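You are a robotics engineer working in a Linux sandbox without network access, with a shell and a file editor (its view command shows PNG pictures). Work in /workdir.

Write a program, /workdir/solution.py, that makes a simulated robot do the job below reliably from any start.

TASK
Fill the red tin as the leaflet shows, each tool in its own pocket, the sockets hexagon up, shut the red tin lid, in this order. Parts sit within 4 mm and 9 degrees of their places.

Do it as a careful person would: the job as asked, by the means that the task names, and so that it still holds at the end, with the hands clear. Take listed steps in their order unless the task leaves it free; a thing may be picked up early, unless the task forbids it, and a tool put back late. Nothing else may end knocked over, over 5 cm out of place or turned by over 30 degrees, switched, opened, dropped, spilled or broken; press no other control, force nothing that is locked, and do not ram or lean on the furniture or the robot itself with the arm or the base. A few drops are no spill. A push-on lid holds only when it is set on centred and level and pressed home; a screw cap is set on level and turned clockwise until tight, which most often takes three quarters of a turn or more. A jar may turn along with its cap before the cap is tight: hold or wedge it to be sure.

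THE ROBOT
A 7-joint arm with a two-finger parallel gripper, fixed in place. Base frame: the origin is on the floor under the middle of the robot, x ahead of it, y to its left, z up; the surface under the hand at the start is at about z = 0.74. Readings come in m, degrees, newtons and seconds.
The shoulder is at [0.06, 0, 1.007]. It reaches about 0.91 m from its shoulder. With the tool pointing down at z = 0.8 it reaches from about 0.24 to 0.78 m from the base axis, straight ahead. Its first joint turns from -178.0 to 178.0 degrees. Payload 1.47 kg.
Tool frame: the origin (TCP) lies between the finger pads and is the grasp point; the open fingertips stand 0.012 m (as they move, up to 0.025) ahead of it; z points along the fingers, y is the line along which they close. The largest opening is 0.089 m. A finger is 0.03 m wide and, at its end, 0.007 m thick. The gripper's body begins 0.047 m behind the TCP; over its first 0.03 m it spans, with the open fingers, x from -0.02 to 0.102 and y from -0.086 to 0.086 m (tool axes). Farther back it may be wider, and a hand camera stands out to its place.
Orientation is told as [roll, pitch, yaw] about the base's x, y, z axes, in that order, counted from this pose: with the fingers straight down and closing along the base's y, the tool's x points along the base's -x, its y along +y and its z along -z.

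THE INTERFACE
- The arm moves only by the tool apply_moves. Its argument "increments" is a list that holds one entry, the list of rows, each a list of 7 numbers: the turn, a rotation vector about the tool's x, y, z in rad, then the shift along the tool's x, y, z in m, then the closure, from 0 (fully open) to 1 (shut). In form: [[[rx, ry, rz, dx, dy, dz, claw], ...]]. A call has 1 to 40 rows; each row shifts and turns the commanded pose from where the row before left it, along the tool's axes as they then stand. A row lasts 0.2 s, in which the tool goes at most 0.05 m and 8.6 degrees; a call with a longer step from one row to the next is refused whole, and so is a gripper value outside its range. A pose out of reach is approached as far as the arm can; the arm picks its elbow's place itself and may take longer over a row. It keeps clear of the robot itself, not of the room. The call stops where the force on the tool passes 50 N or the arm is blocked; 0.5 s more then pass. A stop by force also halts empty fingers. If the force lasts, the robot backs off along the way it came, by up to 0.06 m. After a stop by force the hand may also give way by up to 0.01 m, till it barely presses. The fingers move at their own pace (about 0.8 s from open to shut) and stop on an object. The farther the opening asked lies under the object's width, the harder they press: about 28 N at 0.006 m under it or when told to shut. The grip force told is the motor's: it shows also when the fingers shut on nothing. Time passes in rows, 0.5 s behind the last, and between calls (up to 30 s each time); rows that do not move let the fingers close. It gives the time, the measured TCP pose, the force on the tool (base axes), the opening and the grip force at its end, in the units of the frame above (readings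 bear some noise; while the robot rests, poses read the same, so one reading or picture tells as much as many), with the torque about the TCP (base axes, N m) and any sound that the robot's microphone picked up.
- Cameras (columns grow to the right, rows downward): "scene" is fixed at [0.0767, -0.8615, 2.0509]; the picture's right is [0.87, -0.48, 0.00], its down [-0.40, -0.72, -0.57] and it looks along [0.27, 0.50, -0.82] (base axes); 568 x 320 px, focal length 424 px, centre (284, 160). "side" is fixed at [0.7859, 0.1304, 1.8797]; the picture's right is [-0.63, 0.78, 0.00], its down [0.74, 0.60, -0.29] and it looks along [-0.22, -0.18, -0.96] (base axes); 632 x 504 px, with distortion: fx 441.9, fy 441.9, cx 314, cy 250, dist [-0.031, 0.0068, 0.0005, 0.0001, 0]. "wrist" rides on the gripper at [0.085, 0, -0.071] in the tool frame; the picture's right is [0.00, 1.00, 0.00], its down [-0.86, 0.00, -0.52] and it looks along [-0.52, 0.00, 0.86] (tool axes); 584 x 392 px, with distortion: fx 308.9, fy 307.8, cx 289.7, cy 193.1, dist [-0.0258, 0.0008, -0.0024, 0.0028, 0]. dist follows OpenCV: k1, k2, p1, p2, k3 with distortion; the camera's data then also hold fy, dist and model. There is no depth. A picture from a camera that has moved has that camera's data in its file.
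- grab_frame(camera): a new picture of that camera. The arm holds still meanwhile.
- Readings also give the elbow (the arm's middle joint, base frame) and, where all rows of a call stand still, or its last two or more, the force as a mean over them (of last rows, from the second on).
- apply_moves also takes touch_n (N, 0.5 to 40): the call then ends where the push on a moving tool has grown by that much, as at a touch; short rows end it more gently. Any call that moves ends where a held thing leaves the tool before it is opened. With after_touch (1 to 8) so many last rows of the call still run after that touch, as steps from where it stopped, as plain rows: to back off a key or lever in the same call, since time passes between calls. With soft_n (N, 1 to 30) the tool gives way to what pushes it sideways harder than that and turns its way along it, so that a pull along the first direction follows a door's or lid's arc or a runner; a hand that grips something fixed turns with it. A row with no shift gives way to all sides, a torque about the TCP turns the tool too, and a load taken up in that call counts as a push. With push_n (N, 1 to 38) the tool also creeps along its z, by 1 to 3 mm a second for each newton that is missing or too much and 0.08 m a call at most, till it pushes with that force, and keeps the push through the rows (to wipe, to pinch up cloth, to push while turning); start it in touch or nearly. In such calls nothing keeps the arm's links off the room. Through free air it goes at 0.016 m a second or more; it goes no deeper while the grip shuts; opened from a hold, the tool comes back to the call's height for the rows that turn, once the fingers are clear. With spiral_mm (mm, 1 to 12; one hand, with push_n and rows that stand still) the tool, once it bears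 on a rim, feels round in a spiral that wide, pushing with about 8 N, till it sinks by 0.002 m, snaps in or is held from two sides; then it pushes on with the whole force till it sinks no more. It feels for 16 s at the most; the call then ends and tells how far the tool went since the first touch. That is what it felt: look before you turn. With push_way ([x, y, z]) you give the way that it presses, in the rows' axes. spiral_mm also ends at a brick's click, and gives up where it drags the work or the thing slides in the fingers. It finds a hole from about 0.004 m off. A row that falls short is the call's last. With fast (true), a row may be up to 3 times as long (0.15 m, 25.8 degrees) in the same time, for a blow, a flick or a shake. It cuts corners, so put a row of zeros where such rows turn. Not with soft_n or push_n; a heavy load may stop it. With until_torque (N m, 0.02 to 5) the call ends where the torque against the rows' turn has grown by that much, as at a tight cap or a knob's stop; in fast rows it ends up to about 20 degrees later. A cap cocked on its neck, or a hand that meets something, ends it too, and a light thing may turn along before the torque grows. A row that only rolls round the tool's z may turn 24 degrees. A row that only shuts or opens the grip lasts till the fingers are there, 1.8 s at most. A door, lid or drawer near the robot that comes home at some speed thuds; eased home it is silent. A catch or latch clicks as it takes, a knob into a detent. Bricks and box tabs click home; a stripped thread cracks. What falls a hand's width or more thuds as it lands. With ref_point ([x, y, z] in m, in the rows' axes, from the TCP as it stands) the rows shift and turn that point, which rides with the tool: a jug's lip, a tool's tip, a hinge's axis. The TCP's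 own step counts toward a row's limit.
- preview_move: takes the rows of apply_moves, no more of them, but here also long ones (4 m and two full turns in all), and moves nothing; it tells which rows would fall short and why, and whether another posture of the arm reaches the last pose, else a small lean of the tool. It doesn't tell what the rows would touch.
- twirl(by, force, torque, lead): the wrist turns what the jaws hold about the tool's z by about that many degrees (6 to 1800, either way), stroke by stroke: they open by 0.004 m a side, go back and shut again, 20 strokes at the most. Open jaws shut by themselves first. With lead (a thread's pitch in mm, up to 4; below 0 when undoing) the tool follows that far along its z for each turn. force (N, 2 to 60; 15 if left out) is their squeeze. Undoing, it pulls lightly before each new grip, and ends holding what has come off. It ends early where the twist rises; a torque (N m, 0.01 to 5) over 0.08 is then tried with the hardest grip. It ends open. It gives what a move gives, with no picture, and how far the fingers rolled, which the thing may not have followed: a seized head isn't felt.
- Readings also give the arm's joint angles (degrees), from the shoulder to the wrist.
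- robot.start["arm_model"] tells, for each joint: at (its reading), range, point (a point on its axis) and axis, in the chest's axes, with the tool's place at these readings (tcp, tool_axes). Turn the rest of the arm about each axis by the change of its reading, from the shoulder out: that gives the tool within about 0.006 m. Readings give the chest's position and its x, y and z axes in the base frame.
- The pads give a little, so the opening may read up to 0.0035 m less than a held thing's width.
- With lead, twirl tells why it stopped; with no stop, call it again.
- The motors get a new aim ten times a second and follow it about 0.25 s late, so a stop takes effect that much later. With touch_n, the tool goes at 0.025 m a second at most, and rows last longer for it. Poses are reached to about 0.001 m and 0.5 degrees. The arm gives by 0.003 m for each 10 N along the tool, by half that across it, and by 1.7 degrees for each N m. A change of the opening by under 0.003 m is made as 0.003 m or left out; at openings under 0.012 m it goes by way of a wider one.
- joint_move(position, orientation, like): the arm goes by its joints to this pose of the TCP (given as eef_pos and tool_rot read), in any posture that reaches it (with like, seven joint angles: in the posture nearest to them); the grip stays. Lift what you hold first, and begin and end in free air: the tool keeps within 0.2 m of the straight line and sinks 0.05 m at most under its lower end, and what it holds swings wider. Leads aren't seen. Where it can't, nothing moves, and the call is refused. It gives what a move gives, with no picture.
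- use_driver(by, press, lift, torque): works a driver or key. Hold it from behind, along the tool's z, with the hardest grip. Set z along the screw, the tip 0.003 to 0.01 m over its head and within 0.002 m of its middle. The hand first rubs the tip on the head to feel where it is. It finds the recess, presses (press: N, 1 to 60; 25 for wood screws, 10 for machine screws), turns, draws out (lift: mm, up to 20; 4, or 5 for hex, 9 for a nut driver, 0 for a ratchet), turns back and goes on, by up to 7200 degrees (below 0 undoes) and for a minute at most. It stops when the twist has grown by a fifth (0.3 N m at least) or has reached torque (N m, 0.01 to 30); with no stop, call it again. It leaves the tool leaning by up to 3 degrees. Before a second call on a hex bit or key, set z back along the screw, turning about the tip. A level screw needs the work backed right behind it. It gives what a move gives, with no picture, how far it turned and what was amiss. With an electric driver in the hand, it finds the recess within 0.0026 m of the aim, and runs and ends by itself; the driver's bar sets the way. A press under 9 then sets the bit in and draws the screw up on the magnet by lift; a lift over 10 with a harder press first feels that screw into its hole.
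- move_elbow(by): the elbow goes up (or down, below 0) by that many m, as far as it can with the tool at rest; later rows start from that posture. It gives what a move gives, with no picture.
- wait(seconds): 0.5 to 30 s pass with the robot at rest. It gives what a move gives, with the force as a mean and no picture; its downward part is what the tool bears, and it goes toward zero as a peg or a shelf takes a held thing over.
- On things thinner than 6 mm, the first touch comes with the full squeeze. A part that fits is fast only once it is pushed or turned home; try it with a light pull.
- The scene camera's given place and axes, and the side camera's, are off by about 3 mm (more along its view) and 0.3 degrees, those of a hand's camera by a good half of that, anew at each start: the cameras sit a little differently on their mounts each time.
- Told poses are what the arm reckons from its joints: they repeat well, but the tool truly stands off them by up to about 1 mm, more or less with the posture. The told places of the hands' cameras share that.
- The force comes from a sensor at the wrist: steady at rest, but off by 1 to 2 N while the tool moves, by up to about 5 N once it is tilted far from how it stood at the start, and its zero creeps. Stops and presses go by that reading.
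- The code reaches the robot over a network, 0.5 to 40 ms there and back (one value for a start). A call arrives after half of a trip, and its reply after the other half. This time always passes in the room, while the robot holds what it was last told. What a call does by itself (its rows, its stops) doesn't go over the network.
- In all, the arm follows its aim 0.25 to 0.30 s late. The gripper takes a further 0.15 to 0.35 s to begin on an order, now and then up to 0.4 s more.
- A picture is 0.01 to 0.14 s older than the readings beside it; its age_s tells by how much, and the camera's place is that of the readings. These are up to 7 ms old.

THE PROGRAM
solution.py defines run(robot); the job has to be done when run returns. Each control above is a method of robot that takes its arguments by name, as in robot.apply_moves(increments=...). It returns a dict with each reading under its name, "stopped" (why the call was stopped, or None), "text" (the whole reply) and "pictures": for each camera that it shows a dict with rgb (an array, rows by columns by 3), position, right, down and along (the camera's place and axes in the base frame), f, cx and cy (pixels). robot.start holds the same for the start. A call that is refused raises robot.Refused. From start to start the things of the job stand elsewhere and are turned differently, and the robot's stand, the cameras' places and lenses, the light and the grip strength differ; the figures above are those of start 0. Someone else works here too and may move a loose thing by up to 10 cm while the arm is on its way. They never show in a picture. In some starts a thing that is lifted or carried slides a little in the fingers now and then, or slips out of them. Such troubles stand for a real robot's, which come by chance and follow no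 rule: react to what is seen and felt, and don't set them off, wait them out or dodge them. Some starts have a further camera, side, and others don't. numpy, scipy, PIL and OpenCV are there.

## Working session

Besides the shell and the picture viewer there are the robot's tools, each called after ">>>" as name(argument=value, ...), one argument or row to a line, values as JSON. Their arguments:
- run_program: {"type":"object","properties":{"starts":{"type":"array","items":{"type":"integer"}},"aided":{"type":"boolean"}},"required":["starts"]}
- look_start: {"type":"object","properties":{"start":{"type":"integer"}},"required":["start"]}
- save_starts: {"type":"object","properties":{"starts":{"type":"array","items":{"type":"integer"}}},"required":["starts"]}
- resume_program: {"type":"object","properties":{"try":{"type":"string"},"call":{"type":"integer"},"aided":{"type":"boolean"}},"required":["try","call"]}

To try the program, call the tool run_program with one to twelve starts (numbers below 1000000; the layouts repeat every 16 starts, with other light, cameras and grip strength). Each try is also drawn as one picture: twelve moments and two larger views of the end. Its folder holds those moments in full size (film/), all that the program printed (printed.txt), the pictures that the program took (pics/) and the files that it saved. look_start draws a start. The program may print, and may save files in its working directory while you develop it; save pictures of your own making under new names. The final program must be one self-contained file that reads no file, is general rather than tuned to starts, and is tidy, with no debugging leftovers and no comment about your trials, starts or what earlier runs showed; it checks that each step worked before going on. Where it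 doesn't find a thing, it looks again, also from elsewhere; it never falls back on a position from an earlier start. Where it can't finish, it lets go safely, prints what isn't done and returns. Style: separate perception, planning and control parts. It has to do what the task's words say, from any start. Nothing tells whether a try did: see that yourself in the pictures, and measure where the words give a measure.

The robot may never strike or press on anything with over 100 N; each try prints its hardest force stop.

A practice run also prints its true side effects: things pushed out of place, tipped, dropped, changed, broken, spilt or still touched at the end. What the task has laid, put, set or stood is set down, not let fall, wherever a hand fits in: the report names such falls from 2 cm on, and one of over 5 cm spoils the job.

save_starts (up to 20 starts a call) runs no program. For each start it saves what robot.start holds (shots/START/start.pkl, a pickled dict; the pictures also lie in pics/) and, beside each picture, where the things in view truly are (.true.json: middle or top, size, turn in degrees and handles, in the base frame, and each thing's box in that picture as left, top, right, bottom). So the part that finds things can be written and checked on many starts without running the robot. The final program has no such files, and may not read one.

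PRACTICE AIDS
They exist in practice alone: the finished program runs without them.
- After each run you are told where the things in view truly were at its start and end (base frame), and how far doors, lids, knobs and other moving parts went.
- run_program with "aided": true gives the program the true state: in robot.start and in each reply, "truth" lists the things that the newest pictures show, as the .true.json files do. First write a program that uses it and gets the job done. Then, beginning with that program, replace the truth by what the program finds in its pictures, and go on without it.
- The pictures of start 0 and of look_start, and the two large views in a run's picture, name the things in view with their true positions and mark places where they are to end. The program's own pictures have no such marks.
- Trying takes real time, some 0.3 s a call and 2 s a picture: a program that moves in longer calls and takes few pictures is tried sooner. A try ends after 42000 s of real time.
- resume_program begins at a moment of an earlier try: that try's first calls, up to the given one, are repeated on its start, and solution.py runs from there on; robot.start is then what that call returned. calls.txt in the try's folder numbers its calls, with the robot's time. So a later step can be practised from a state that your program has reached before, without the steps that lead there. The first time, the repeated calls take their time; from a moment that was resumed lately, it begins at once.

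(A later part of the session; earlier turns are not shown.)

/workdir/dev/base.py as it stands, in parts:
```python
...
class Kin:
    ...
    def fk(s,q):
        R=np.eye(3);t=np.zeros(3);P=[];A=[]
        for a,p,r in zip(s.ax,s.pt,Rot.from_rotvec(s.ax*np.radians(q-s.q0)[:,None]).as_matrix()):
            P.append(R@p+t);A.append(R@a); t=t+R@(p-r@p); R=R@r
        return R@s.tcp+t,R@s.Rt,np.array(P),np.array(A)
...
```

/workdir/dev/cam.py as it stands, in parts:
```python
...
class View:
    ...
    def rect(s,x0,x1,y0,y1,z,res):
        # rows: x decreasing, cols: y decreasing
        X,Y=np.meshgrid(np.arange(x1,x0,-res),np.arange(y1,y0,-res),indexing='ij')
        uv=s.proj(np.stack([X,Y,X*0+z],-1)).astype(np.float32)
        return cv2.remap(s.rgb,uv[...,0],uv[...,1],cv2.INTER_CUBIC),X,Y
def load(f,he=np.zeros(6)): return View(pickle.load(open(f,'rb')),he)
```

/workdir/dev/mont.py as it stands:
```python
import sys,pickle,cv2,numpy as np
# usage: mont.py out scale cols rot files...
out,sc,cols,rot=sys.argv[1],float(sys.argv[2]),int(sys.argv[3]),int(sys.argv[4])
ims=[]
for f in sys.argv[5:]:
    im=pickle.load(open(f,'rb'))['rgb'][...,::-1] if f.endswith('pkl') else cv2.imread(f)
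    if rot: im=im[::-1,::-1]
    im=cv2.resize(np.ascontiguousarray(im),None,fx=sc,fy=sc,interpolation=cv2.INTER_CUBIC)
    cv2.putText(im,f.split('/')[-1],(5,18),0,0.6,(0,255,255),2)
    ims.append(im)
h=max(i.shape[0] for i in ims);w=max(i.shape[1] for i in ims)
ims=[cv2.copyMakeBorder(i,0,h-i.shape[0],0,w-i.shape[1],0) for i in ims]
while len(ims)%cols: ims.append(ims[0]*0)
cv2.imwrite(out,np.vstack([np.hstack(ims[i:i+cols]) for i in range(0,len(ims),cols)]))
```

>>> run_program(
  starts=[24,25,26,27,28,29,30,31],
  aided=true,
)

```text
start 24: the program crashed; ended at 0 s after 0 calls; force stops 0; side effects: none; picture: runs/009_start24/film.png
truly, at the start (base frame, m): twenty-two millimetre chrome socket middle [0.653, 0.114, 0.767], turned -158.0 degrees; nineteen millimetre chrome socket middle [0.421, -0.292, 0.755], turned 82.0 degrees; seventeen millimetre chrome socket middle [0.408, -0.117, 0.755], turned 29.0 degrees; fifteen millimetre chrome socket middle [0.619, -0.023, 0.767], turned -90.0 degrees; fourteen millimetre chrome socket middle [0.491, 0.153, 0.755], turned 25.0 degrees; thirteen millimetre chrome socket middle [0.443, -0.227, 0.755], turned -55.0 degrees; twelve millimetre chrome socket middle [0.734, 0.004, 0.767], turned 149.0 degrees; eleven millimetre chrome socket middle [0.58, -0.049, 0.767], turned -176.0 degrees; ten millimetre chrome socket middle [0.499, 0.035, 0.767], turned -90.0 degrees; yellow hex bit middle [0.692, 0.103, 0.769], turned -90.0 degrees; orange square bit middle [0.692, 0.043, 0.769], turned -90.0 degrees; white triangle bit middle [0.692, 0.073, 0.769], turned -90.0 degrees; large knurled ratchet middle [0.607, -0.412, 0.766], turned -2.0 degrees; small knurled ratchet middle [0.569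, -0.484, 0.772], turned 0.0 degrees; long chrome extension middle [0.567, -0.527, 0.765], turned 0.0 degrees; short chrome extension middle [0.447, -0.609, 0.747], turned 168.0 degrees
truly, at the end (base frame, m): twenty-two millimetre chrome socket middle [0.653, 0.114, 0.767], turned -158.0 degrees; nineteen millimetre chrome socket middle [0.421, -0.292, 0.755], turned 82.0 degrees; seventeen millimetre chrome socket middle [0.408, -0.117, 0.755], turned 29.0 degrees; fifteen millimetre chrome socket middle [0.619, -0.023, 0.767], turned -90.0 degrees; fourteen millimetre chrome socket middle [0.491, 0.153, 0.755], turned 25.0 degrees; thirteen millimetre chrome socket middle [0.443, -0.227, 0.755], turned -55.0 degrees; twelve millimetre chrome socket middle [0.734, 0.004, 0.767], turned 149.0 degrees; eleven millimetre chrome socket middle [0.58, -0.049, 0.767], turned -176.0 degrees; ten millimetre chrome socket middle [0.499, 0.035, 0.767], turned -90.0 degrees; yellow hex bit middle [0.692, 0.103, 0.769], turned -90.0 degrees; orange square bit middle [0.692, 0.043, 0.769], turned -90.0 degrees; white triangle bit middle [0.692, 0.073, 0.769], turned -90.0 degrees; large knurled ratchet middle [0.607, -0.412, 0.766], turned -2.0 degrees; small knurled ratchet middle [0.569, -0.484, 0.772], turned 0.0 degrees; long chrome extension middle [0.567, -0.527, 0.765], turned 0.0 degrees; short chrome extension middle [0.447, -0.609, 0.747], turned 168.0 degrees
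Traceback (most recent call last):
  File "solution.py", line 66, in run
    c=np.array(T['red cross bit']['centre'])-[0.137,0.215,0]; c[2]=0
               ~^^^^^^^^^^^^^^^^^
KeyError: 'red cross bit'

start 25: the program ran to its end; ended at 50 s after 43 calls; force stops 0; side effects: none; picture: runs/009_start25/film.png
truly, at the start (base frame, m): twenty-two millimetre chrome socket middle [0.726, 0.247, 0.755], turned 123.0 degrees; nineteen millimetre chrome socket middle [0.534, 0.144, 0.767], turned -84.0 degrees; seventeen millimetre chrome socket middle [0.559, 0.193, 0.767], turned -90.0 degrees; fifteen millimetre chrome socket middle [0.626, 0.039, 0.767], turned -102.0 degrees; fourteen millimetre chrome socket middle [0.458, 0.249, 0.755], turned 169.0 degrees; thirteen millimetre chrome socket middle [0.411, 0.107, 0.755], turned -35.0 degrees; twelve millimetre chrome socket middle [0.583, 0.237, 0.755], turned 147.0 degrees; eleven millimetre chrome socket middle [0.661, 0.084, 0.767], turned -19.0 degrees; ten millimetre chrome socket middle [0.463, 0.286, 0.755], turned -146.0 degrees; red cross bit middle [0.692, 0.083, 0.769], turned -90.0 degrees; yellow hex bit middle [0.692, 0.203, 0.769], turned -90.0 degrees; green star bit middle [0.692, 0.113, 0.769], turned -90.0 degrees; blue flat bit middle [0.692, 0.053, 0.769], turned -90.0 degrees; orange square bit middle [0.692, 0.143, 0.769], turned -90.0 degrees; white triangle bit middle [0.692, 0.173, 0.769], turned -90.0 degrees; large knurled ratchet middle [0.58, -0.332, 0.771], turned 0.0 degrees
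truly, at the end (base frame, m): twenty-two millimetre chrome socket middle [0.726, 0.247, 0.755], turned 123.0 degrees; nineteen millimetre chrome socket middle [0.534, 0.144, 0.767], turned -84.0 degrees; seventeen millimetre chrome socket middle [0.559, 0.193, 0.767], turned -90.0 degrees; fifteen millimetre chrome socket middle [0.626, 0.039, 0.767], turned -102.0 degrees; fourteen millimetre chrome socket middle [0.458, 0.249, 0.755], turned 169.0 degrees; thirteen millimetre chrome socket middle [0.411, 0.107, 0.755], turned -35.0 degrees; twelve millimetre chrome socket middle [0.583, 0.237, 0.755], turned 147.0 degrees; eleven millimetre chrome socket middle [0.661, 0.084, 0.767], turned -19.0 degrees; ten millimetre chrome socket middle [0.463, 0.286, 0.755], turned -146.0 degrees; yellow hex bit middle [0.692, 0.203, 0.769], turned -90.0 degrees; large knurled ratchet middle [0.58, -0.332, 0.771], turned 0.0 degrees; small knurled ratchet middle [0.569, -0.384, 0.772], turned 0.0 degrees; long chrome extension middle [0.567, -0.427, 0.765], turned 0.0 degrees; short chrome extension middle [0.443, -0.455, 0.747], turned -86.0 degrees; red tin lid middle [0.703, -0.132, 0.822], turned to 130.0 degrees (shut 0.0, open 130.0)
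truly, parts that move: red tin lid turns from 0 (shut) to 130 (open) degrees: 130 at the start, 130 to 130 on the way, 130 at the end
[30.1, -4.4, 10.7, 131.2, 1.6, 33.1, -1.1]

start 26: the program ran to its end; ended at 47 s after 43 calls; force stops 0; side effects: none; picture: runs/009_start26/film.png
truly, at the start (base frame, m): twenty-two millimetre chrome socket middle [0.782, 0.161, 0.767], turned 140.0 degrees; nineteen millimetre chrome socket middle [0.508, 0.071, 0.767], turned 72.0 degrees; seventeen millimetre chrome socket middle [0.609, 0.193, 0.767], turned -90.0 degrees; fifteen millimetre chrome socket middle [0.786, 0.077, 0.767], turned -44.0 degrees; fourteen millimetre chrome socket middle [0.547, 0.241, 0.755], turned 107.0 degrees; thirteen millimetre chrome socket middle [0.597, 0.043, 0.767], turned 118.0 degrees; twelve millimetre chrome socket middle [0.707, 0.165, 0.767], turned 88.0 degrees; eleven millimetre chrome socket middle [0.62, 0.084, 0.767], turned 5.0 degrees; ten millimetre chrome socket middle [0.476, 0.133, 0.755], turned -29.0 degrees; red cross bit middle [0.742, 0.083, 0.769], turned -90.0 degrees; yellow hex bit middle [0.742, 0.203, 0.769], turned -90.0 degrees; green star bit middle [0.742, 0.113, 0.769], turned -90.0 degrees; blue flat bit middle [0.742, 0.053, 0.769], turned -90.0 degrees; orange square bit middle [0.742, 0.143, 0.769], turned -90.0 degrees; white triangle bit middle [0.742, 0.173, 0.769], turned -90.0 degrees; large knurled ratchet middle [0.631, -0.332, 0.771], turned 0.0 degrees
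truly, at the end (base frame, m): twenty-two millimetre chrome socket middle [0.782, 0.161, 0.767], turned 140.0 degrees; nineteen millimetre chrome socket middle [0.508, 0.071, 0.767], turned 72.0 degrees; seventeen millimetre chrome socket middle [0.609, 0.193, 0.767], turned -90.0 degrees; fifteen millimetre chrome socket middle [0.786, 0.077, 0.767], turned -44.0 degrees; fourteen millimetre chrome socket middle [0.547, 0.241, 0.755], turned 107.0 degrees; thirteen millimetre chrome socket middle [0.597, 0.043, 0.767], turned 118.0 degrees; twelve millimetre chrome socket middle [0.707, 0.165, 0.767], turned 88.0 degrees; eleven millimetre chrome socket middle [0.62, 0.084, 0.767], turned 5.0 degrees; ten millimetre chrome socket middle [0.476, 0.133, 0.755], turned -29.0 degrees; yellow hex bit middle [0.742, 0.203, 0.769], turned -90.0 degrees; white triangle bit middle [0.742, 0.173, 0.769], turned -90.0 degrees; large knurled ratchet middle [0.631, -0.332, 0.771], turned 0.0 degrees; small knurled ratchet middle [0.619, -0.384, 0.772], turned 0.0 degrees; long chrome extension middle [0.617, -0.427, 0.765], turned 0.0 degrees; short chrome extension middle [0.597, -0.538, 0.747], turned -22.0 degrees; red tin lid middle [0.753, -0.132, 0.822], turned to 130.0 degrees (shut 0.0, open 130.0)
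truly, parts that move: red tin lid turns from 0 (shut) to 130 (open) degrees: 130 at the start, 130 to 130 on the way, 130 at the end
[32.9, 2.5, 4.9, 123.2, -0.1, 34.2, 0.1]

start 27: the program ran to its end; ended at 48 s after 43 calls; force stops 0; side effects: none; picture: runs/009_start27/film.png
truly, at the start (base frame, m): twenty-two millimetre chrome socket middle [0.793, 0.207, 0.767], turned -36.0 degrees; nineteen millimetre chrome socket middle [0.509, 0.107, 0.767], turned 159.0 degrees; seventeen millimetre chrome socket middle [0.609, 0.193, 0.767], turned -90.0 degrees; fifteen millimetre chrome socket middle [0.669, 0.077, 0.767], turned -90.0 degrees; fourteen millimetre chrome socket middle [0.55, 0.249, 0.755], turned -126.0 degrees; thirteen millimetre chrome socket middle [0.598, 0.26, 0.749], turned 177.0 degrees; twelve millimetre chrome socket middle [0.682, 0.212, 0.767], turned 92.0 degrees; eleven millimetre chrome socket middle [0.804, 0.052, 0.767], turned -5.0 degrees; ten millimetre chrome socket middle [0.532, 0.164, 0.767], turned -58.0 degrees; red cross bit middle [0.742, 0.083, 0.769], turned -90.0 degrees; yellow hex bit middle [0.742, 0.203, 0.769], turned -90.0 degrees; green star bit middle [0.742, 0.113, 0.769], turned -90.0 degrees; blue flat bit middle [0.742, 0.053, 0.769], turned -90.0 degrees; orange square bit middle [0.742, 0.143, 0.769], turned -90.0 degrees; white triangle bit middle [0.742, 0.173, 0.769], turned -90.0 degrees; large knurled ratchet middle [0.631, -0.332, 0.771], turned 0.0 degrees
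truly, at the end (base frame, m): twenty-two millimetre chrome socket middle [0.793, 0.207, 0.767], turned -36.0 degrees; nineteen millimetre chrome socket middle [0.509, 0.107, 0.767], turned 159.0 degrees; seventeen millimetre chrome socket middle [0.609, 0.193, 0.767], turned -90.0 degrees; fifteen millimetre chrome socket middle [0.669, 0.077, 0.767], turned -90.0 degrees; fourteen millimetre chrome socket middle [0.55, 0.249, 0.755], turned -126.0 degrees; thirteen millimetre chrome socket middle [0.598, 0.26, 0.749], turned 177.0 degrees; twelve millimetre chrome socket middle [0.682, 0.212, 0.767], turned 92.0 degrees; eleven millimetre chrome socket middle [0.804, 0.052, 0.767], turned -5.0 degrees; ten millimetre chrome socket middle [0.532, 0.164, 0.767], turned -58.0 degrees; red cross bit middle [0.742, 0.083, 0.769], turned -90.0 degrees; yellow hex bit middle [0.742, 0.203, 0.769], turned -90.0 degrees; green star bit middle [0.742, 0.113, 0.769], turned -90.0 degrees; blue flat bit middle [0.742, 0.053, 0.769], turned -90.0 degrees; orange square bit middle [0.742, 0.143, 0.769], turned -90.0 degrees; white triangle bit middle [0.742, 0.173, 0.769], turned -90.0 degrees; large knurled ratchet middle [0.631, -0.332, 0.771], turned 0.0 degrees
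[33.3, 2.6, 4.5, 123.0, -0.3, 34.5, 0.3]

start 28: the program ran to its end; ended at 49 s after 43 calls; force stops 0; side effects: none; picture: runs/009_start28/film.png
truly, at the start (base frame, m): twenty-two millimetre chrome socket middle [0.74, 0.277, 0.767], turned 140.0 degrees; nineteen millimetre chrome socket middle [0.439, 0.141, 0.759], turned 144.0 degrees; seventeen millimetre chrome socket middle [0.562, 0.268, 0.767], turned -73.0 degrees; fifteen millimetre chrome socket middle [0.632, 0.139, 0.767], turned 17.0 degrees; fourteen millimetre chrome socket middle [0.428, 0.266, 0.755], turned 169.0 degrees; thirteen millimetre chrome socket middle [0.42, 0.214, 0.755], turned -71.0 degrees; twelve millimetre chrome socket middle [0.604, 0.275, 0.767], turned -156.0 degrees; eleven millimetre chrome socket middle [0.571, 0.146, 0.767], turned 168.0 degrees; ten millimetre chrome socket middle [0.445, 0.321, 0.755], turned -65.0 degrees; red cross bit middle [0.692, 0.133, 0.769], turned -90.0 degrees; yellow hex bit middle [0.692, 0.253, 0.769], turned -90.0 degrees; green star bit middle [0.692, 0.163, 0.769], turned -90.0 degrees; blue flat bit middle [0.692, 0.103, 0.769], turned -90.0 degrees; orange square bit middle [0.692, 0.193, 0.769], turned -90.0 degrees; white triangle bit middle [0.692, 0.223, 0.769], turned -90.0 degrees; large knurled ratchet middle [0.58, -0.282, 0.771], turned 0.0 degrees
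truly, at the end (base frame, m): twenty-two millimetre chrome socket middle [0.74, 0.277, 0.767], turned 140.0 degrees; nineteen millimetre chrome socket middle [0.439, 0.141, 0.759], turned 144.0 degrees; seventeen millimetre chrome socket middle [0.562, 0.268, 0.767], turned -73.0 degrees; fifteen millimetre chrome socket middle [0.632, 0.139, 0.767], turned 17.0 degrees; fourteen millimetre chrome socket middle [0.428, 0.266, 0.755], turned 169.0 degrees; thirteen millimetre chrome socket middle [0.42, 0.214, 0.755], turned -71.0 degrees; twelve millimetre chrome socket middle [0.604, 0.275, 0.767], turned -156.0 degrees; eleven millimetre chrome socket middle [0.571, 0.146, 0.767], turned 168.0 degrees; ten millimetre chrome socket middle [0.445, 0.321, 0.755], turned -65.0 degrees; red cross bit middle [0.692, 0.133, 0.769], turned -90.0 degrees; yellow hex bit middle [0.692, 0.253, 0.769], turned -90.0 degrees; green star bit middle [0.692, 0.163, 0.769], turned -90.0 degrees; orange square bit middle [0.692, 0.193, 0.769], turned -90.0 degrees; white triangle bit middle [0.692, 0.223, 0.769], turned -90.0 degrees; large knurled ratchet middle [0.58, -0.282, 0.771], turned 0.0 degrees; small knurled ratchet middle [0.569, -0.334, 0.772], turned 0.0 degrees
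[33.8, 1.7, 10.9, 124.2, -0.6, 34.3, 0.3]

start 29: the program crashed; ended at 0 s after 0 calls; force stops 0; side effects: none; picture: runs/009_start29/film.png
truly, at the start (base frame, m): twenty-two millimetre chrome socket middle [0.659, 0.1, 0.767], turned 10.0 degrees; nineteen millimetre chrome socket middle [0.406, 0.101, 0.755], turned -132.0 degrees; seventeen millimetre chrome socket middle [0.539, 0.19, 0.767], turned -64.0 degrees; fifteen millimetre chrome socket middle [0.74, 0.073, 0.767], turned -91.0 degrees; fourteen millimetre chrome socket middle [0.487, 0.156, 0.767], turned -51.0 degrees; thirteen millimetre chrome socket middle [0.423, -0.045, 0.755], turned -107.0 degrees; twelve millimetre chrome socket middle [0.756, 0.258, 0.749], turned 179.0 degrees; eleven millimetre chrome socket middle [0.559, 0.077, 0.767], turned -90.0 degrees; ten millimetre chrome socket middle [0.433, 0.202, 0.755], turned -50.0 degrees; yellow hex bit middle [0.692, 0.203, 0.769], turned -90.0 degrees; blue flat bit middle [0.692, 0.053, 0.769], turned -90.0 degrees; white triangle bit middle [0.692, 0.173, 0.769], turned -90.0 degrees; large knurled ratchet middle [0.581, -0.332, 0.771], turned 0.0 degrees; small knurled ratchet middle [0.569, -0.384, 0.772], turned 0.0 degrees; long chrome extension middle [0.567, -0.427, 0.765], turned 0.0 degrees; short chrome extension middle [0.487, -0.522, 0.753], turned 82.0 degrees
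truly, at the end (base frame, m): twenty-two millimetre chrome socket middle [0.659, 0.1, 0.767], turned 10.0 degrees; nineteen millimetre chrome socket middle [0.406, 0.101, 0.755], turned -132.0 degrees; seventeen millimetre chrome socket middle [0.539, 0.19, 0.767], turned -64.0 degrees; fifteen millimetre chrome socket middle [0.74, 0.073, 0.767], turned -91.0 degrees; fourteen millimetre chrome socket middle [0.487, 0.156, 0.767], turned -51.0 degrees; thirteen millimetre chrome socket middle [0.423, -0.045, 0.755], turned -107.0 degrees; twelve millimetre chrome socket middle [0.756, 0.258, 0.749], turned 179.0 degrees; eleven millimetre chrome socket middle [0.559, 0.077, 0.767], turned -90.0 degrees; ten millimetre chrome socket middle [0.433, 0.202, 0.755], turned -50.0 degrees; yellow hex bit middle [0.692, 0.203, 0.769], turned -90.0 degrees; blue flat bit middle [0.692, 0.053, 0.769], turned -90.0 degrees; white triangle bit middle [0.692, 0.173, 0.769], turned -90.0 degrees; large knurled ratchet middle [0.581, -0.332, 0.771], turned 0.0 degrees; small knurled ratchet middle [0.569, -0.384, 0.772], turned 0.0 degrees; long chrome extension middle [0.567, -0.427, 0.765], turned 0.0 degrees; short chrome extension middle [0.487, -0.522, 0.753], turned 82.0 degrees
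Traceback (most recent call last):
  File "solution.py", line 66, in run
    c=np.array(T['red cross bit']['centre'])-[0.137,0.215,0]; c[2]=0
               ~^^^^^^^^^^^^^^^^^
KeyError: 'red cross bit'

start 30: the program ran to its end; ended at 49 s after 43 calls; force stops 0; side effects: none; picture: runs/009_start30/film.png
truly, at the start (base frame, m): twenty-two millimetre chrome socket middle [0.65, 0.076, 0.767], turned 156.0 degrees; nineteen millimetre chrome socket middle [0.423, -0.025, 0.755], turned 73.0 degrees; seventeen millimetre chrome socket middle [0.459, 0.05, 0.767], turned 26.0 degrees; fifteen millimetre chrome socket middle [0.745, 0.045, 0.767], turned -85.0 degrees; fourteen millimetre chrome socket middle [0.49, 0.22, 0.755], turned -165.0 degrees; thirteen millimetre chrome socket middle [0.417, -0.071, 0.755], turned -41.0 degrees; twelve millimetre chrome socket middle [0.745, 0.114, 0.767], turned -98.0 degrees; eleven millimetre chrome socket middle [0.596, 0.037, 0.767], turned -58.0 degrees; ten millimetre chrome socket middle [0.441, 0.214, 0.755], turned 124.0 degrees; red cross bit middle [0.692, 0.033, 0.769], turned -90.0 degrees; yellow hex bit middle [0.692, 0.153, 0.769], turned -90.0 degrees; green star bit middle [0.692, 0.063, 0.769], turned -90.0 degrees; orange square bit middle [0.692, 0.093, 0.769], turned -90.0 degrees; white triangle bit middle [0.692, 0.123, 0.769], turned -90.0 degrees; large knurled ratchet middle [0.581, -0.382, 0.771], turned 0.0 degrees; small knurled ratchet middle [0.569, -0.434, 0.772], turned 0.0 degrees
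truly, at the end (base frame, m): twenty-two millimetre chrome socket middle [0.65, 0.076, 0.767], turned 156.0 degrees; nineteen millimetre chrome socket middle [0.423, -0.025, 0.755], turned 73.0 degrees; seventeen millimetre chrome socket middle [0.459, 0.05, 0.767], turned 26.0 degrees; fifteen millimetre chrome socket middle [0.745, 0.045, 0.767], turned -85.0 degrees; fourteen millimetre chrome socket middle [0.49, 0.22, 0.755], turned -165.0 degrees; thirteen millimetre chrome socket middle [0.417, -0.071, 0.755], turned -41.0 degrees; twelve millimetre chrome socket middle [0.745, 0.114, 0.767], turned -98.0 degrees; eleven millimetre chrome socket middle [0.596, 0.037, 0.767], turned -58.0 degrees; ten millimetre chrome socket middle [0.441, 0.214, 0.755], turned 124.0 degrees; yellow hex bit middle [0.692, 0.153, 0.769], turned -90.0 degrees; white triangle bit middle [0.692, 0.123, 0.769], turned -90.0 degrees; large knurled ratchet middle [0.581, -0.382, 0.771], turned 0.0 degrees; small knurled ratchet middle [0.569, -0.434, 0.772], turned 0.0 degrees; long chrome extension middle [0.567, -0.477, 0.765], turned 0.0 degrees; short chrome extension middle [0.484, -0.541, 0.758], turned 88.0 degrees; red tin lid middle [0.703, -0.182, 0.822], turned to 130.0 degrees (shut 0.0, open 130.0)
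truly, parts that move: red tin lid turns from 0 (shut) to 130 (open) degrees: 130 at the start, 130 to 130 on the way, 130 at the end
[26.2, -10.6, 10.5, 137.3, 3.3, 33.1, -2.5]

start 31: the program ran to its end; ended at 49 s after 43 calls; force stops 0; side effects: none; picture: runs/009_start31/film.png
truly, at the start (base frame, m): twenty-two millimetre chrome socket middle [0.743, 0.266, 0.767], turned -15.0 degrees; nineteen millimetre chrome socket middle [0.463, 0.093, 0.767], turned -78.0 degrees; seventeen millimetre chrome socket middle [0.438, 0.051, 0.755], turned -94.0 degrees; fifteen millimetre chrome socket middle [0.6, 0.111, 0.767], turned -54.0 degrees; fourteen millimetre chrome socket middle [0.477, 0.32, 0.755], turned 10.0 degrees; thirteen millimetre chrome socket middle [0.436, 0.149, 0.755], turned -60.0 degrees; twelve millimetre chrome socket middle [0.591, 0.29, 0.755], turned -35.0 degrees; eleven millimetre chrome socket middle [0.757, 0.093, 0.767], turned 74.0 degrees; ten millimetre chrome socket middle [0.491, 0.26, 0.767], turned -4.0 degrees; red cross bit middle [0.692, 0.133, 0.769], turned -90.0 degrees; yellow hex bit middle [0.692, 0.253, 0.769], turned -90.0 degrees; green star bit middle [0.692, 0.163, 0.769], turned -90.0 degrees; blue flat bit middle [0.692, 0.103, 0.769], turned -90.0 degrees; orange square bit middle [0.692, 0.193, 0.769], turned -90.0 degrees; white triangle bit middle [0.692, 0.223, 0.769], turned -90.0 degrees; large knurled ratchet middle [0.581, -0.282, 0.771], turned 0.0 degrees
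truly, at the end (base frame, m): twenty-two millimetre chrome socket middle [0.743, 0.266, 0.767], turned -15.0 degrees; nineteen millimetre chrome socket middle [0.463, 0.093, 0.767], turned -78.0 degrees; seventeen millimetre chrome socket middle [0.438, 0.051, 0.755], turned -94.0 degrees; fifteen millimetre chrome socket middle [0.6, 0.111, 0.767], turned -54.0 degrees; fourteen millimetre chrome socket middle [0.477, 0.32, 0.755], turned 10.0 degrees; thirteen millimetre chrome socket middle [0.436, 0.149, 0.755], turned -60.0 degrees; twelve millimetre chrome socket middle [0.591, 0.29, 0.755], turned -35.0 degrees; eleven millimetre chrome socket middle [0.757, 0.093, 0.767], turned 74.0 degrees; ten millimetre chrome socket middle [0.491, 0.26, 0.767], turned -4.0 degrees; yellow hex bit middle [0.692, 0.253, 0.769], turned -90.0 degrees; white triangle bit middle [0.692, 0.223, 0.769], turned -90.0 degrees; large knurled ratchet middle [0.581, -0.282, 0.771], turned 0.0 degrees; small knurled ratchet middle [0.569, -0.334, 0.772], turned 0.0 degrees; long chrome extension middle [0.567, -0.377, 0.765], turned 0.0 degrees; short chrome extension middle [0.476, -0.48, 0.747], turned 89.0 degrees; red tin lid middle [0.703, -0.082, 0.822], turned to 130.0 degrees (shut 0.0, open 130.0)
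truly, parts that move: red tin lid turns from 0 (shut) to 130 (open) degrees: 130 at the start, 130 to 130 on the way, 130 at the end
[33.0, 1.6, 11.7, 124.4, -0.6, 33.8, 0.4]
```

```bash
cd /workdir; python3 dev/mont.py view/a.png 1.0 3 0 runs/008_start17/s0{0,1,3,4,5,6,7,8,9}.pkl
```

```text
(no output)
```

View /workdir/view/a.png

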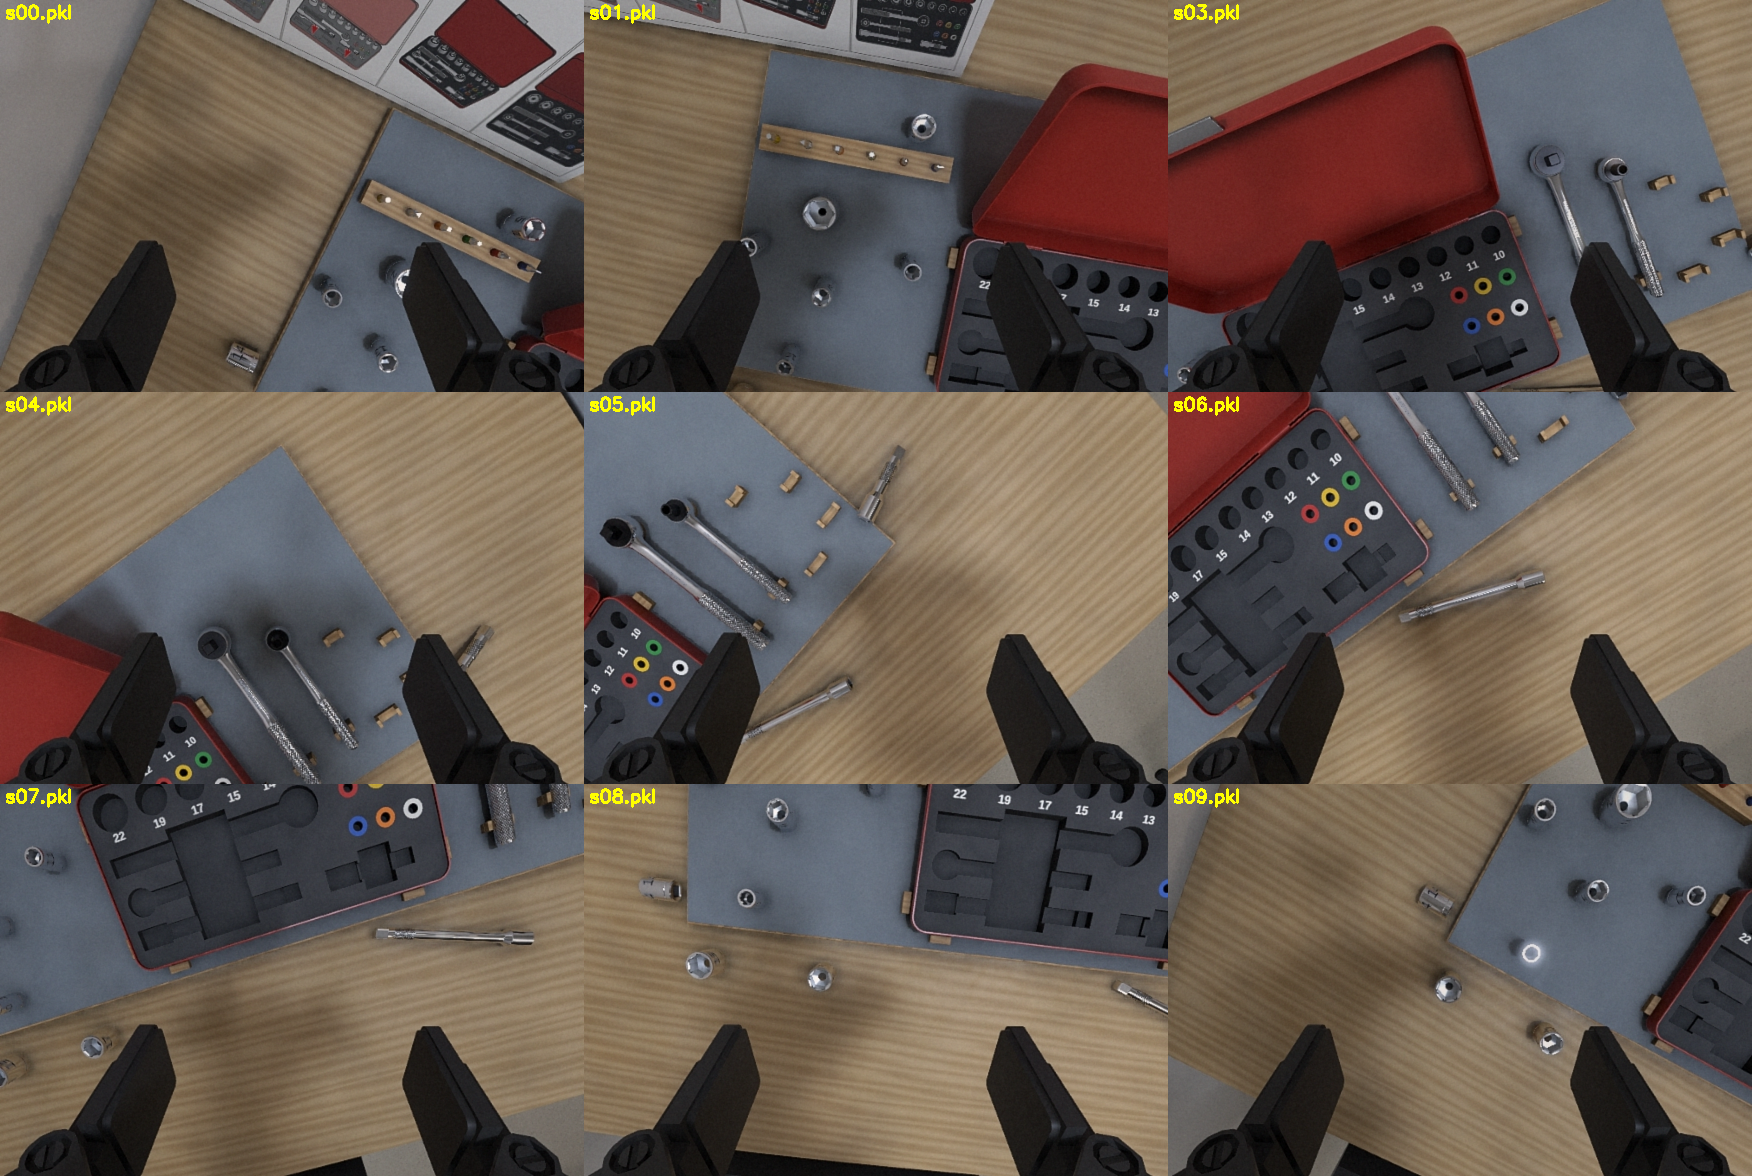

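```bash
cd /workdir; python3 - <<'E'
import sys; sys.path.insert(0,'dev')
from cam import *
ims=[]
for n in ['s19','s14','s10','bo']:
    row=[]
    for k in range(4):
        p=pickle.load(open(f'runs/004_start0/{n}_{k}.pkl','rb'))
        if n=='s19': print(k,p['eef_pos'],p['tool_rot'],p['width'])
        im=p['rgb'][110:330,200:380,::-1]
        row.append(cv2.resize(im,None,fx=2,fy=2,interpolation=cv2.INTER_CUBIC))
    ims.append(np.hstack(row))
cv2.imwrite('view/a.png',np.vstack([np.hstack(ims[:1]),np.hstack(ims[2:3]),ims[3]]))
E
```

```text
0 [0.4112, -0.1067, 0.8123] [0.0, 0.0, 90.1] 0.0381
1 [0.4103, -0.1069, 0.7819] [0.0, 0.0, 90.1] 0.0265
2 [0.6131, -0.1504, 0.815] [0.0, 0.0, 90.1] 0.0265
3 [0.6131, -0.1501, 0.8387] [0.1, 0.0, 90.1] 0.0313
```

View /workdir/view/a.png

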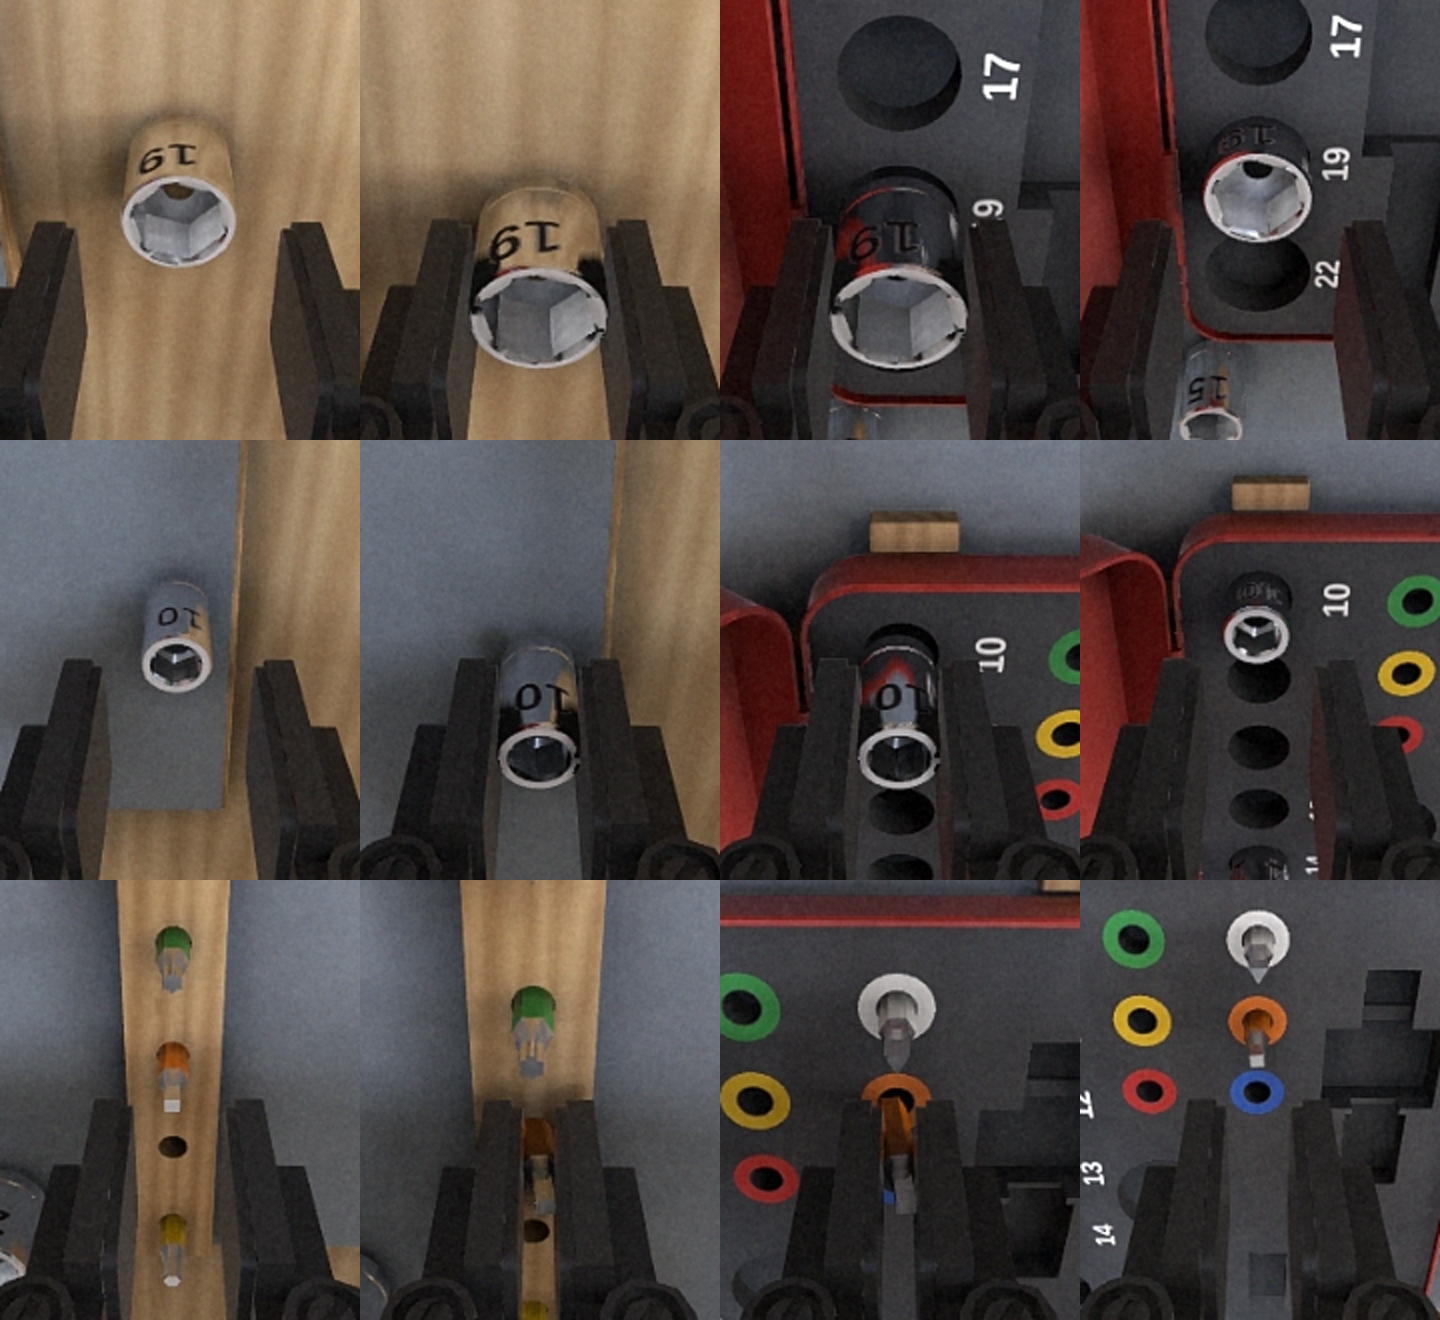

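```bash
cd /workdir; python3 - <<'E'
import sys; sys.path.insert(0,'dev')
from cam import *
import numpy as np
s=pickle.load(open('shots/0/start.pkl','rb')); m=s['arm_model']
exec(open('dev/base.py').read())
k=Kin(s)
for q in ([0,0,0,90,0,90,0],[0,0,0,0,0,0,0]):
    t,R,P,A=k.fk(np.array(q,float)); print(q,np.round(t,4),np.round(R.T,2).tolist()); print(np.round(np.c_[P,A],4))
print(m['range'])
he=np.load('dev/he0.npy')
for f in ('big_0','small_0','long_0','sh0'):
    p=pickle.load(open(f'runs/005_start0/{f}.pkl','rb')); print(f,p['eef_pos'],p['tool_rot'])
for f in sorted(glob.glob('runs/002_start0/t*.pkl')+glob.glob('runs/002_start0/b*.pkl')):
    p=pickle.load(open(f,'rb')); print(f,np.round(p['position'],3),np.round(p['along'],2))
E
```

```text
[0, 0, 0, 90, 0, 90, 0] [ 0.5309 -0.      1.1307] [[1.0, 0.0, -0.0], [0.0, -1.0, -0.0], [-0.0, 0.0, -1.0]]
[[ 5.9900e-02  0.0000e+00  1.0070e+00  0.0000e+00  0.0000e+00  1.0000e+00]
 [ 5.9900e-02  0.0000e+00  1.0070e+00  0.0000e+00  1.0000e+00  0.0000e+00]
 [ 5.9900e-02  0.0000e+00  1.3000e+00  1.0000e-04 -0.0000e+00  1.0000e+00]
 [ 1.1250e-01 -0.0000e+00  1.3000e+00 -1.0000e-04  1.0000e+00  0.0000e+00]
 [ 4.5490e-01  0.0000e+00  1.3775e+00  1.0000e+00  0.0000e+00  0.0000e+00]
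 [ 4.5490e-01  0.0000e+00  1.3775e+00 -1.0000e-04  1.0000e+00  0.0000e+00]
 [ 5.3090e-01 -0.0000e+00  1.2805e+00 -1.0000e-04  1.0000e-04 -1.0000e+00]]
[0, 0, 0, 0, 0, 0, 0] [-4.0900e-02 -1.0000e-04  1.8893e+00] [[-1.0, -0.0, 0.0], [0.0, -1.0, 0.0], [0.0, 0.0, 1.0]]
[[ 5.9900e-02  0.0000e+00  1.0070e+00  0.0000e+00  0.0000e+00  1.0000e+00]
 [ 5.9900e-02  0.0000e+00  1.0070e+00  0.0000e+00  1.0000e+00  0.0000e+00]
 [ 5.9900e-02  0.0000e+00  1.3000e+00  1.0000e-04 -0.0000e+00  1.0000e+00]
 [ 1.1250e-01 -0.0000e+00  1.3000e+00 -1.0000e-04  1.0000e+00  0.0000e+00]
 [ 3.5000e-02 -0.0000e+00  1.6425e+00 -0.0000e+00 -1.0000e-04  1.0000e+00]
 [ 3.5000e-02 -0.0000e+00  1.6425e+00 -1.0000e-04  1.0000e+00  1.0000e-04]
 [-4.1000e-02 -1.0000e-04  1.7395e+00  1.0000e-04  0.0000e+00  1.0000e+00]]
[[-175.0, 175.0], [-116.0, 118.0], [-175.0, 175.0], [-3.0, 181.0], [-175.0, 175.0], [-95.0, 178.0], [-175.0, 175.0]]
big_0 [0.5602, -0.4319, 0.8341] [0.1, -0.1, -179.9]
small_0 [0.5471, -0.4844, 0.8341] [0.0, -0.1, 179.7]
long_0 [0.4269, -0.4658, 0.8167] [0.1, -0.1, 91.3]
sh0 [0.4502, -0.5287, 0.8794] [0.2, 20.0, 130.0]
runs/002_start0/b0.pkl [0.575 0.03  0.901] [ 0.51  0.   -0.86]
runs/002_start0/b1.pkl [0.423 0.001 0.901] [ 0.52  0.   -0.85]
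runs/002_start0/b2.pkl [0.424 0.151 0.891] [ 0.52 -0.01 -0.86]
runs/002_start0/t0.pkl [ 0.496 -0.24   1.021] [ 0.51  0.01 -0.86]
runs/002_start0/t1.pkl [ 0.531 -0.239  1.051] [ 0.11 -0.01 -0.99]
runs/002_start0/t2.pkl [ 0.453 -0.24   0.932] [ 0.52  0.   -0.85]
runs/002_start0/t3.pkl [ 0.468 -0.396  0.958] [ 0.51  0.   -0.86]
runs/002_start0/t4.pkl [ 0.445 -0.409  0.963] [ 0.52 -0.   -0.85]
```

```bash
cd /workdir; python3 - <<'E'
import sys; sys.path.insert(0,'dev')
from cam import *
he=np.load('dev/he0.npy')
def ortho(f,x0,x1,y0,y1,z):
    v=load(f,he); im,X,Y=v.rect(x0,x1,y0,y1,z,0.00025); im=np.ascontiguousarray(np.rot90(im[...,::-1],-1))
    im=np.clip(im*1.3,0,255).astype(np.uint8)
    for k in range(int(np.ceil((x0-0.5553)*100)),int((x1-0.5553)*100)+1):
        c=int(round((0.5553+k*0.01-x0)/0.00025)); cv2.line(im,(c,0),(c,10),(0,255,255)); cv2.putText(im,str(k*10),(c-10,22),0,0.35,(0,255,255))
    for k in range(int(np.ceil((y0+0.23215)*100)),int((y1+0.23215)*100)+1):
        c=int(round((y1+0.23215-k*0.01)/0.00025)); cv2.line(im,(0,c),(10,c),(0,255,255)); cv2.putText(im,str(k*10),(12,c+4),0,0.35,(0,255,255))
    return im
a=ortho('runs/005_start0/big_0.pkl',0.47,0.70,-0.60,-0.41,0.7645)
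b=ortho('runs/002_start0/t4.pkl',0.47,0.70,-0.60,-0.41,0.7645)
cv2.imwrite('view/a.png',np.hstack([a,b]))
E
```

```text
(no output)
```

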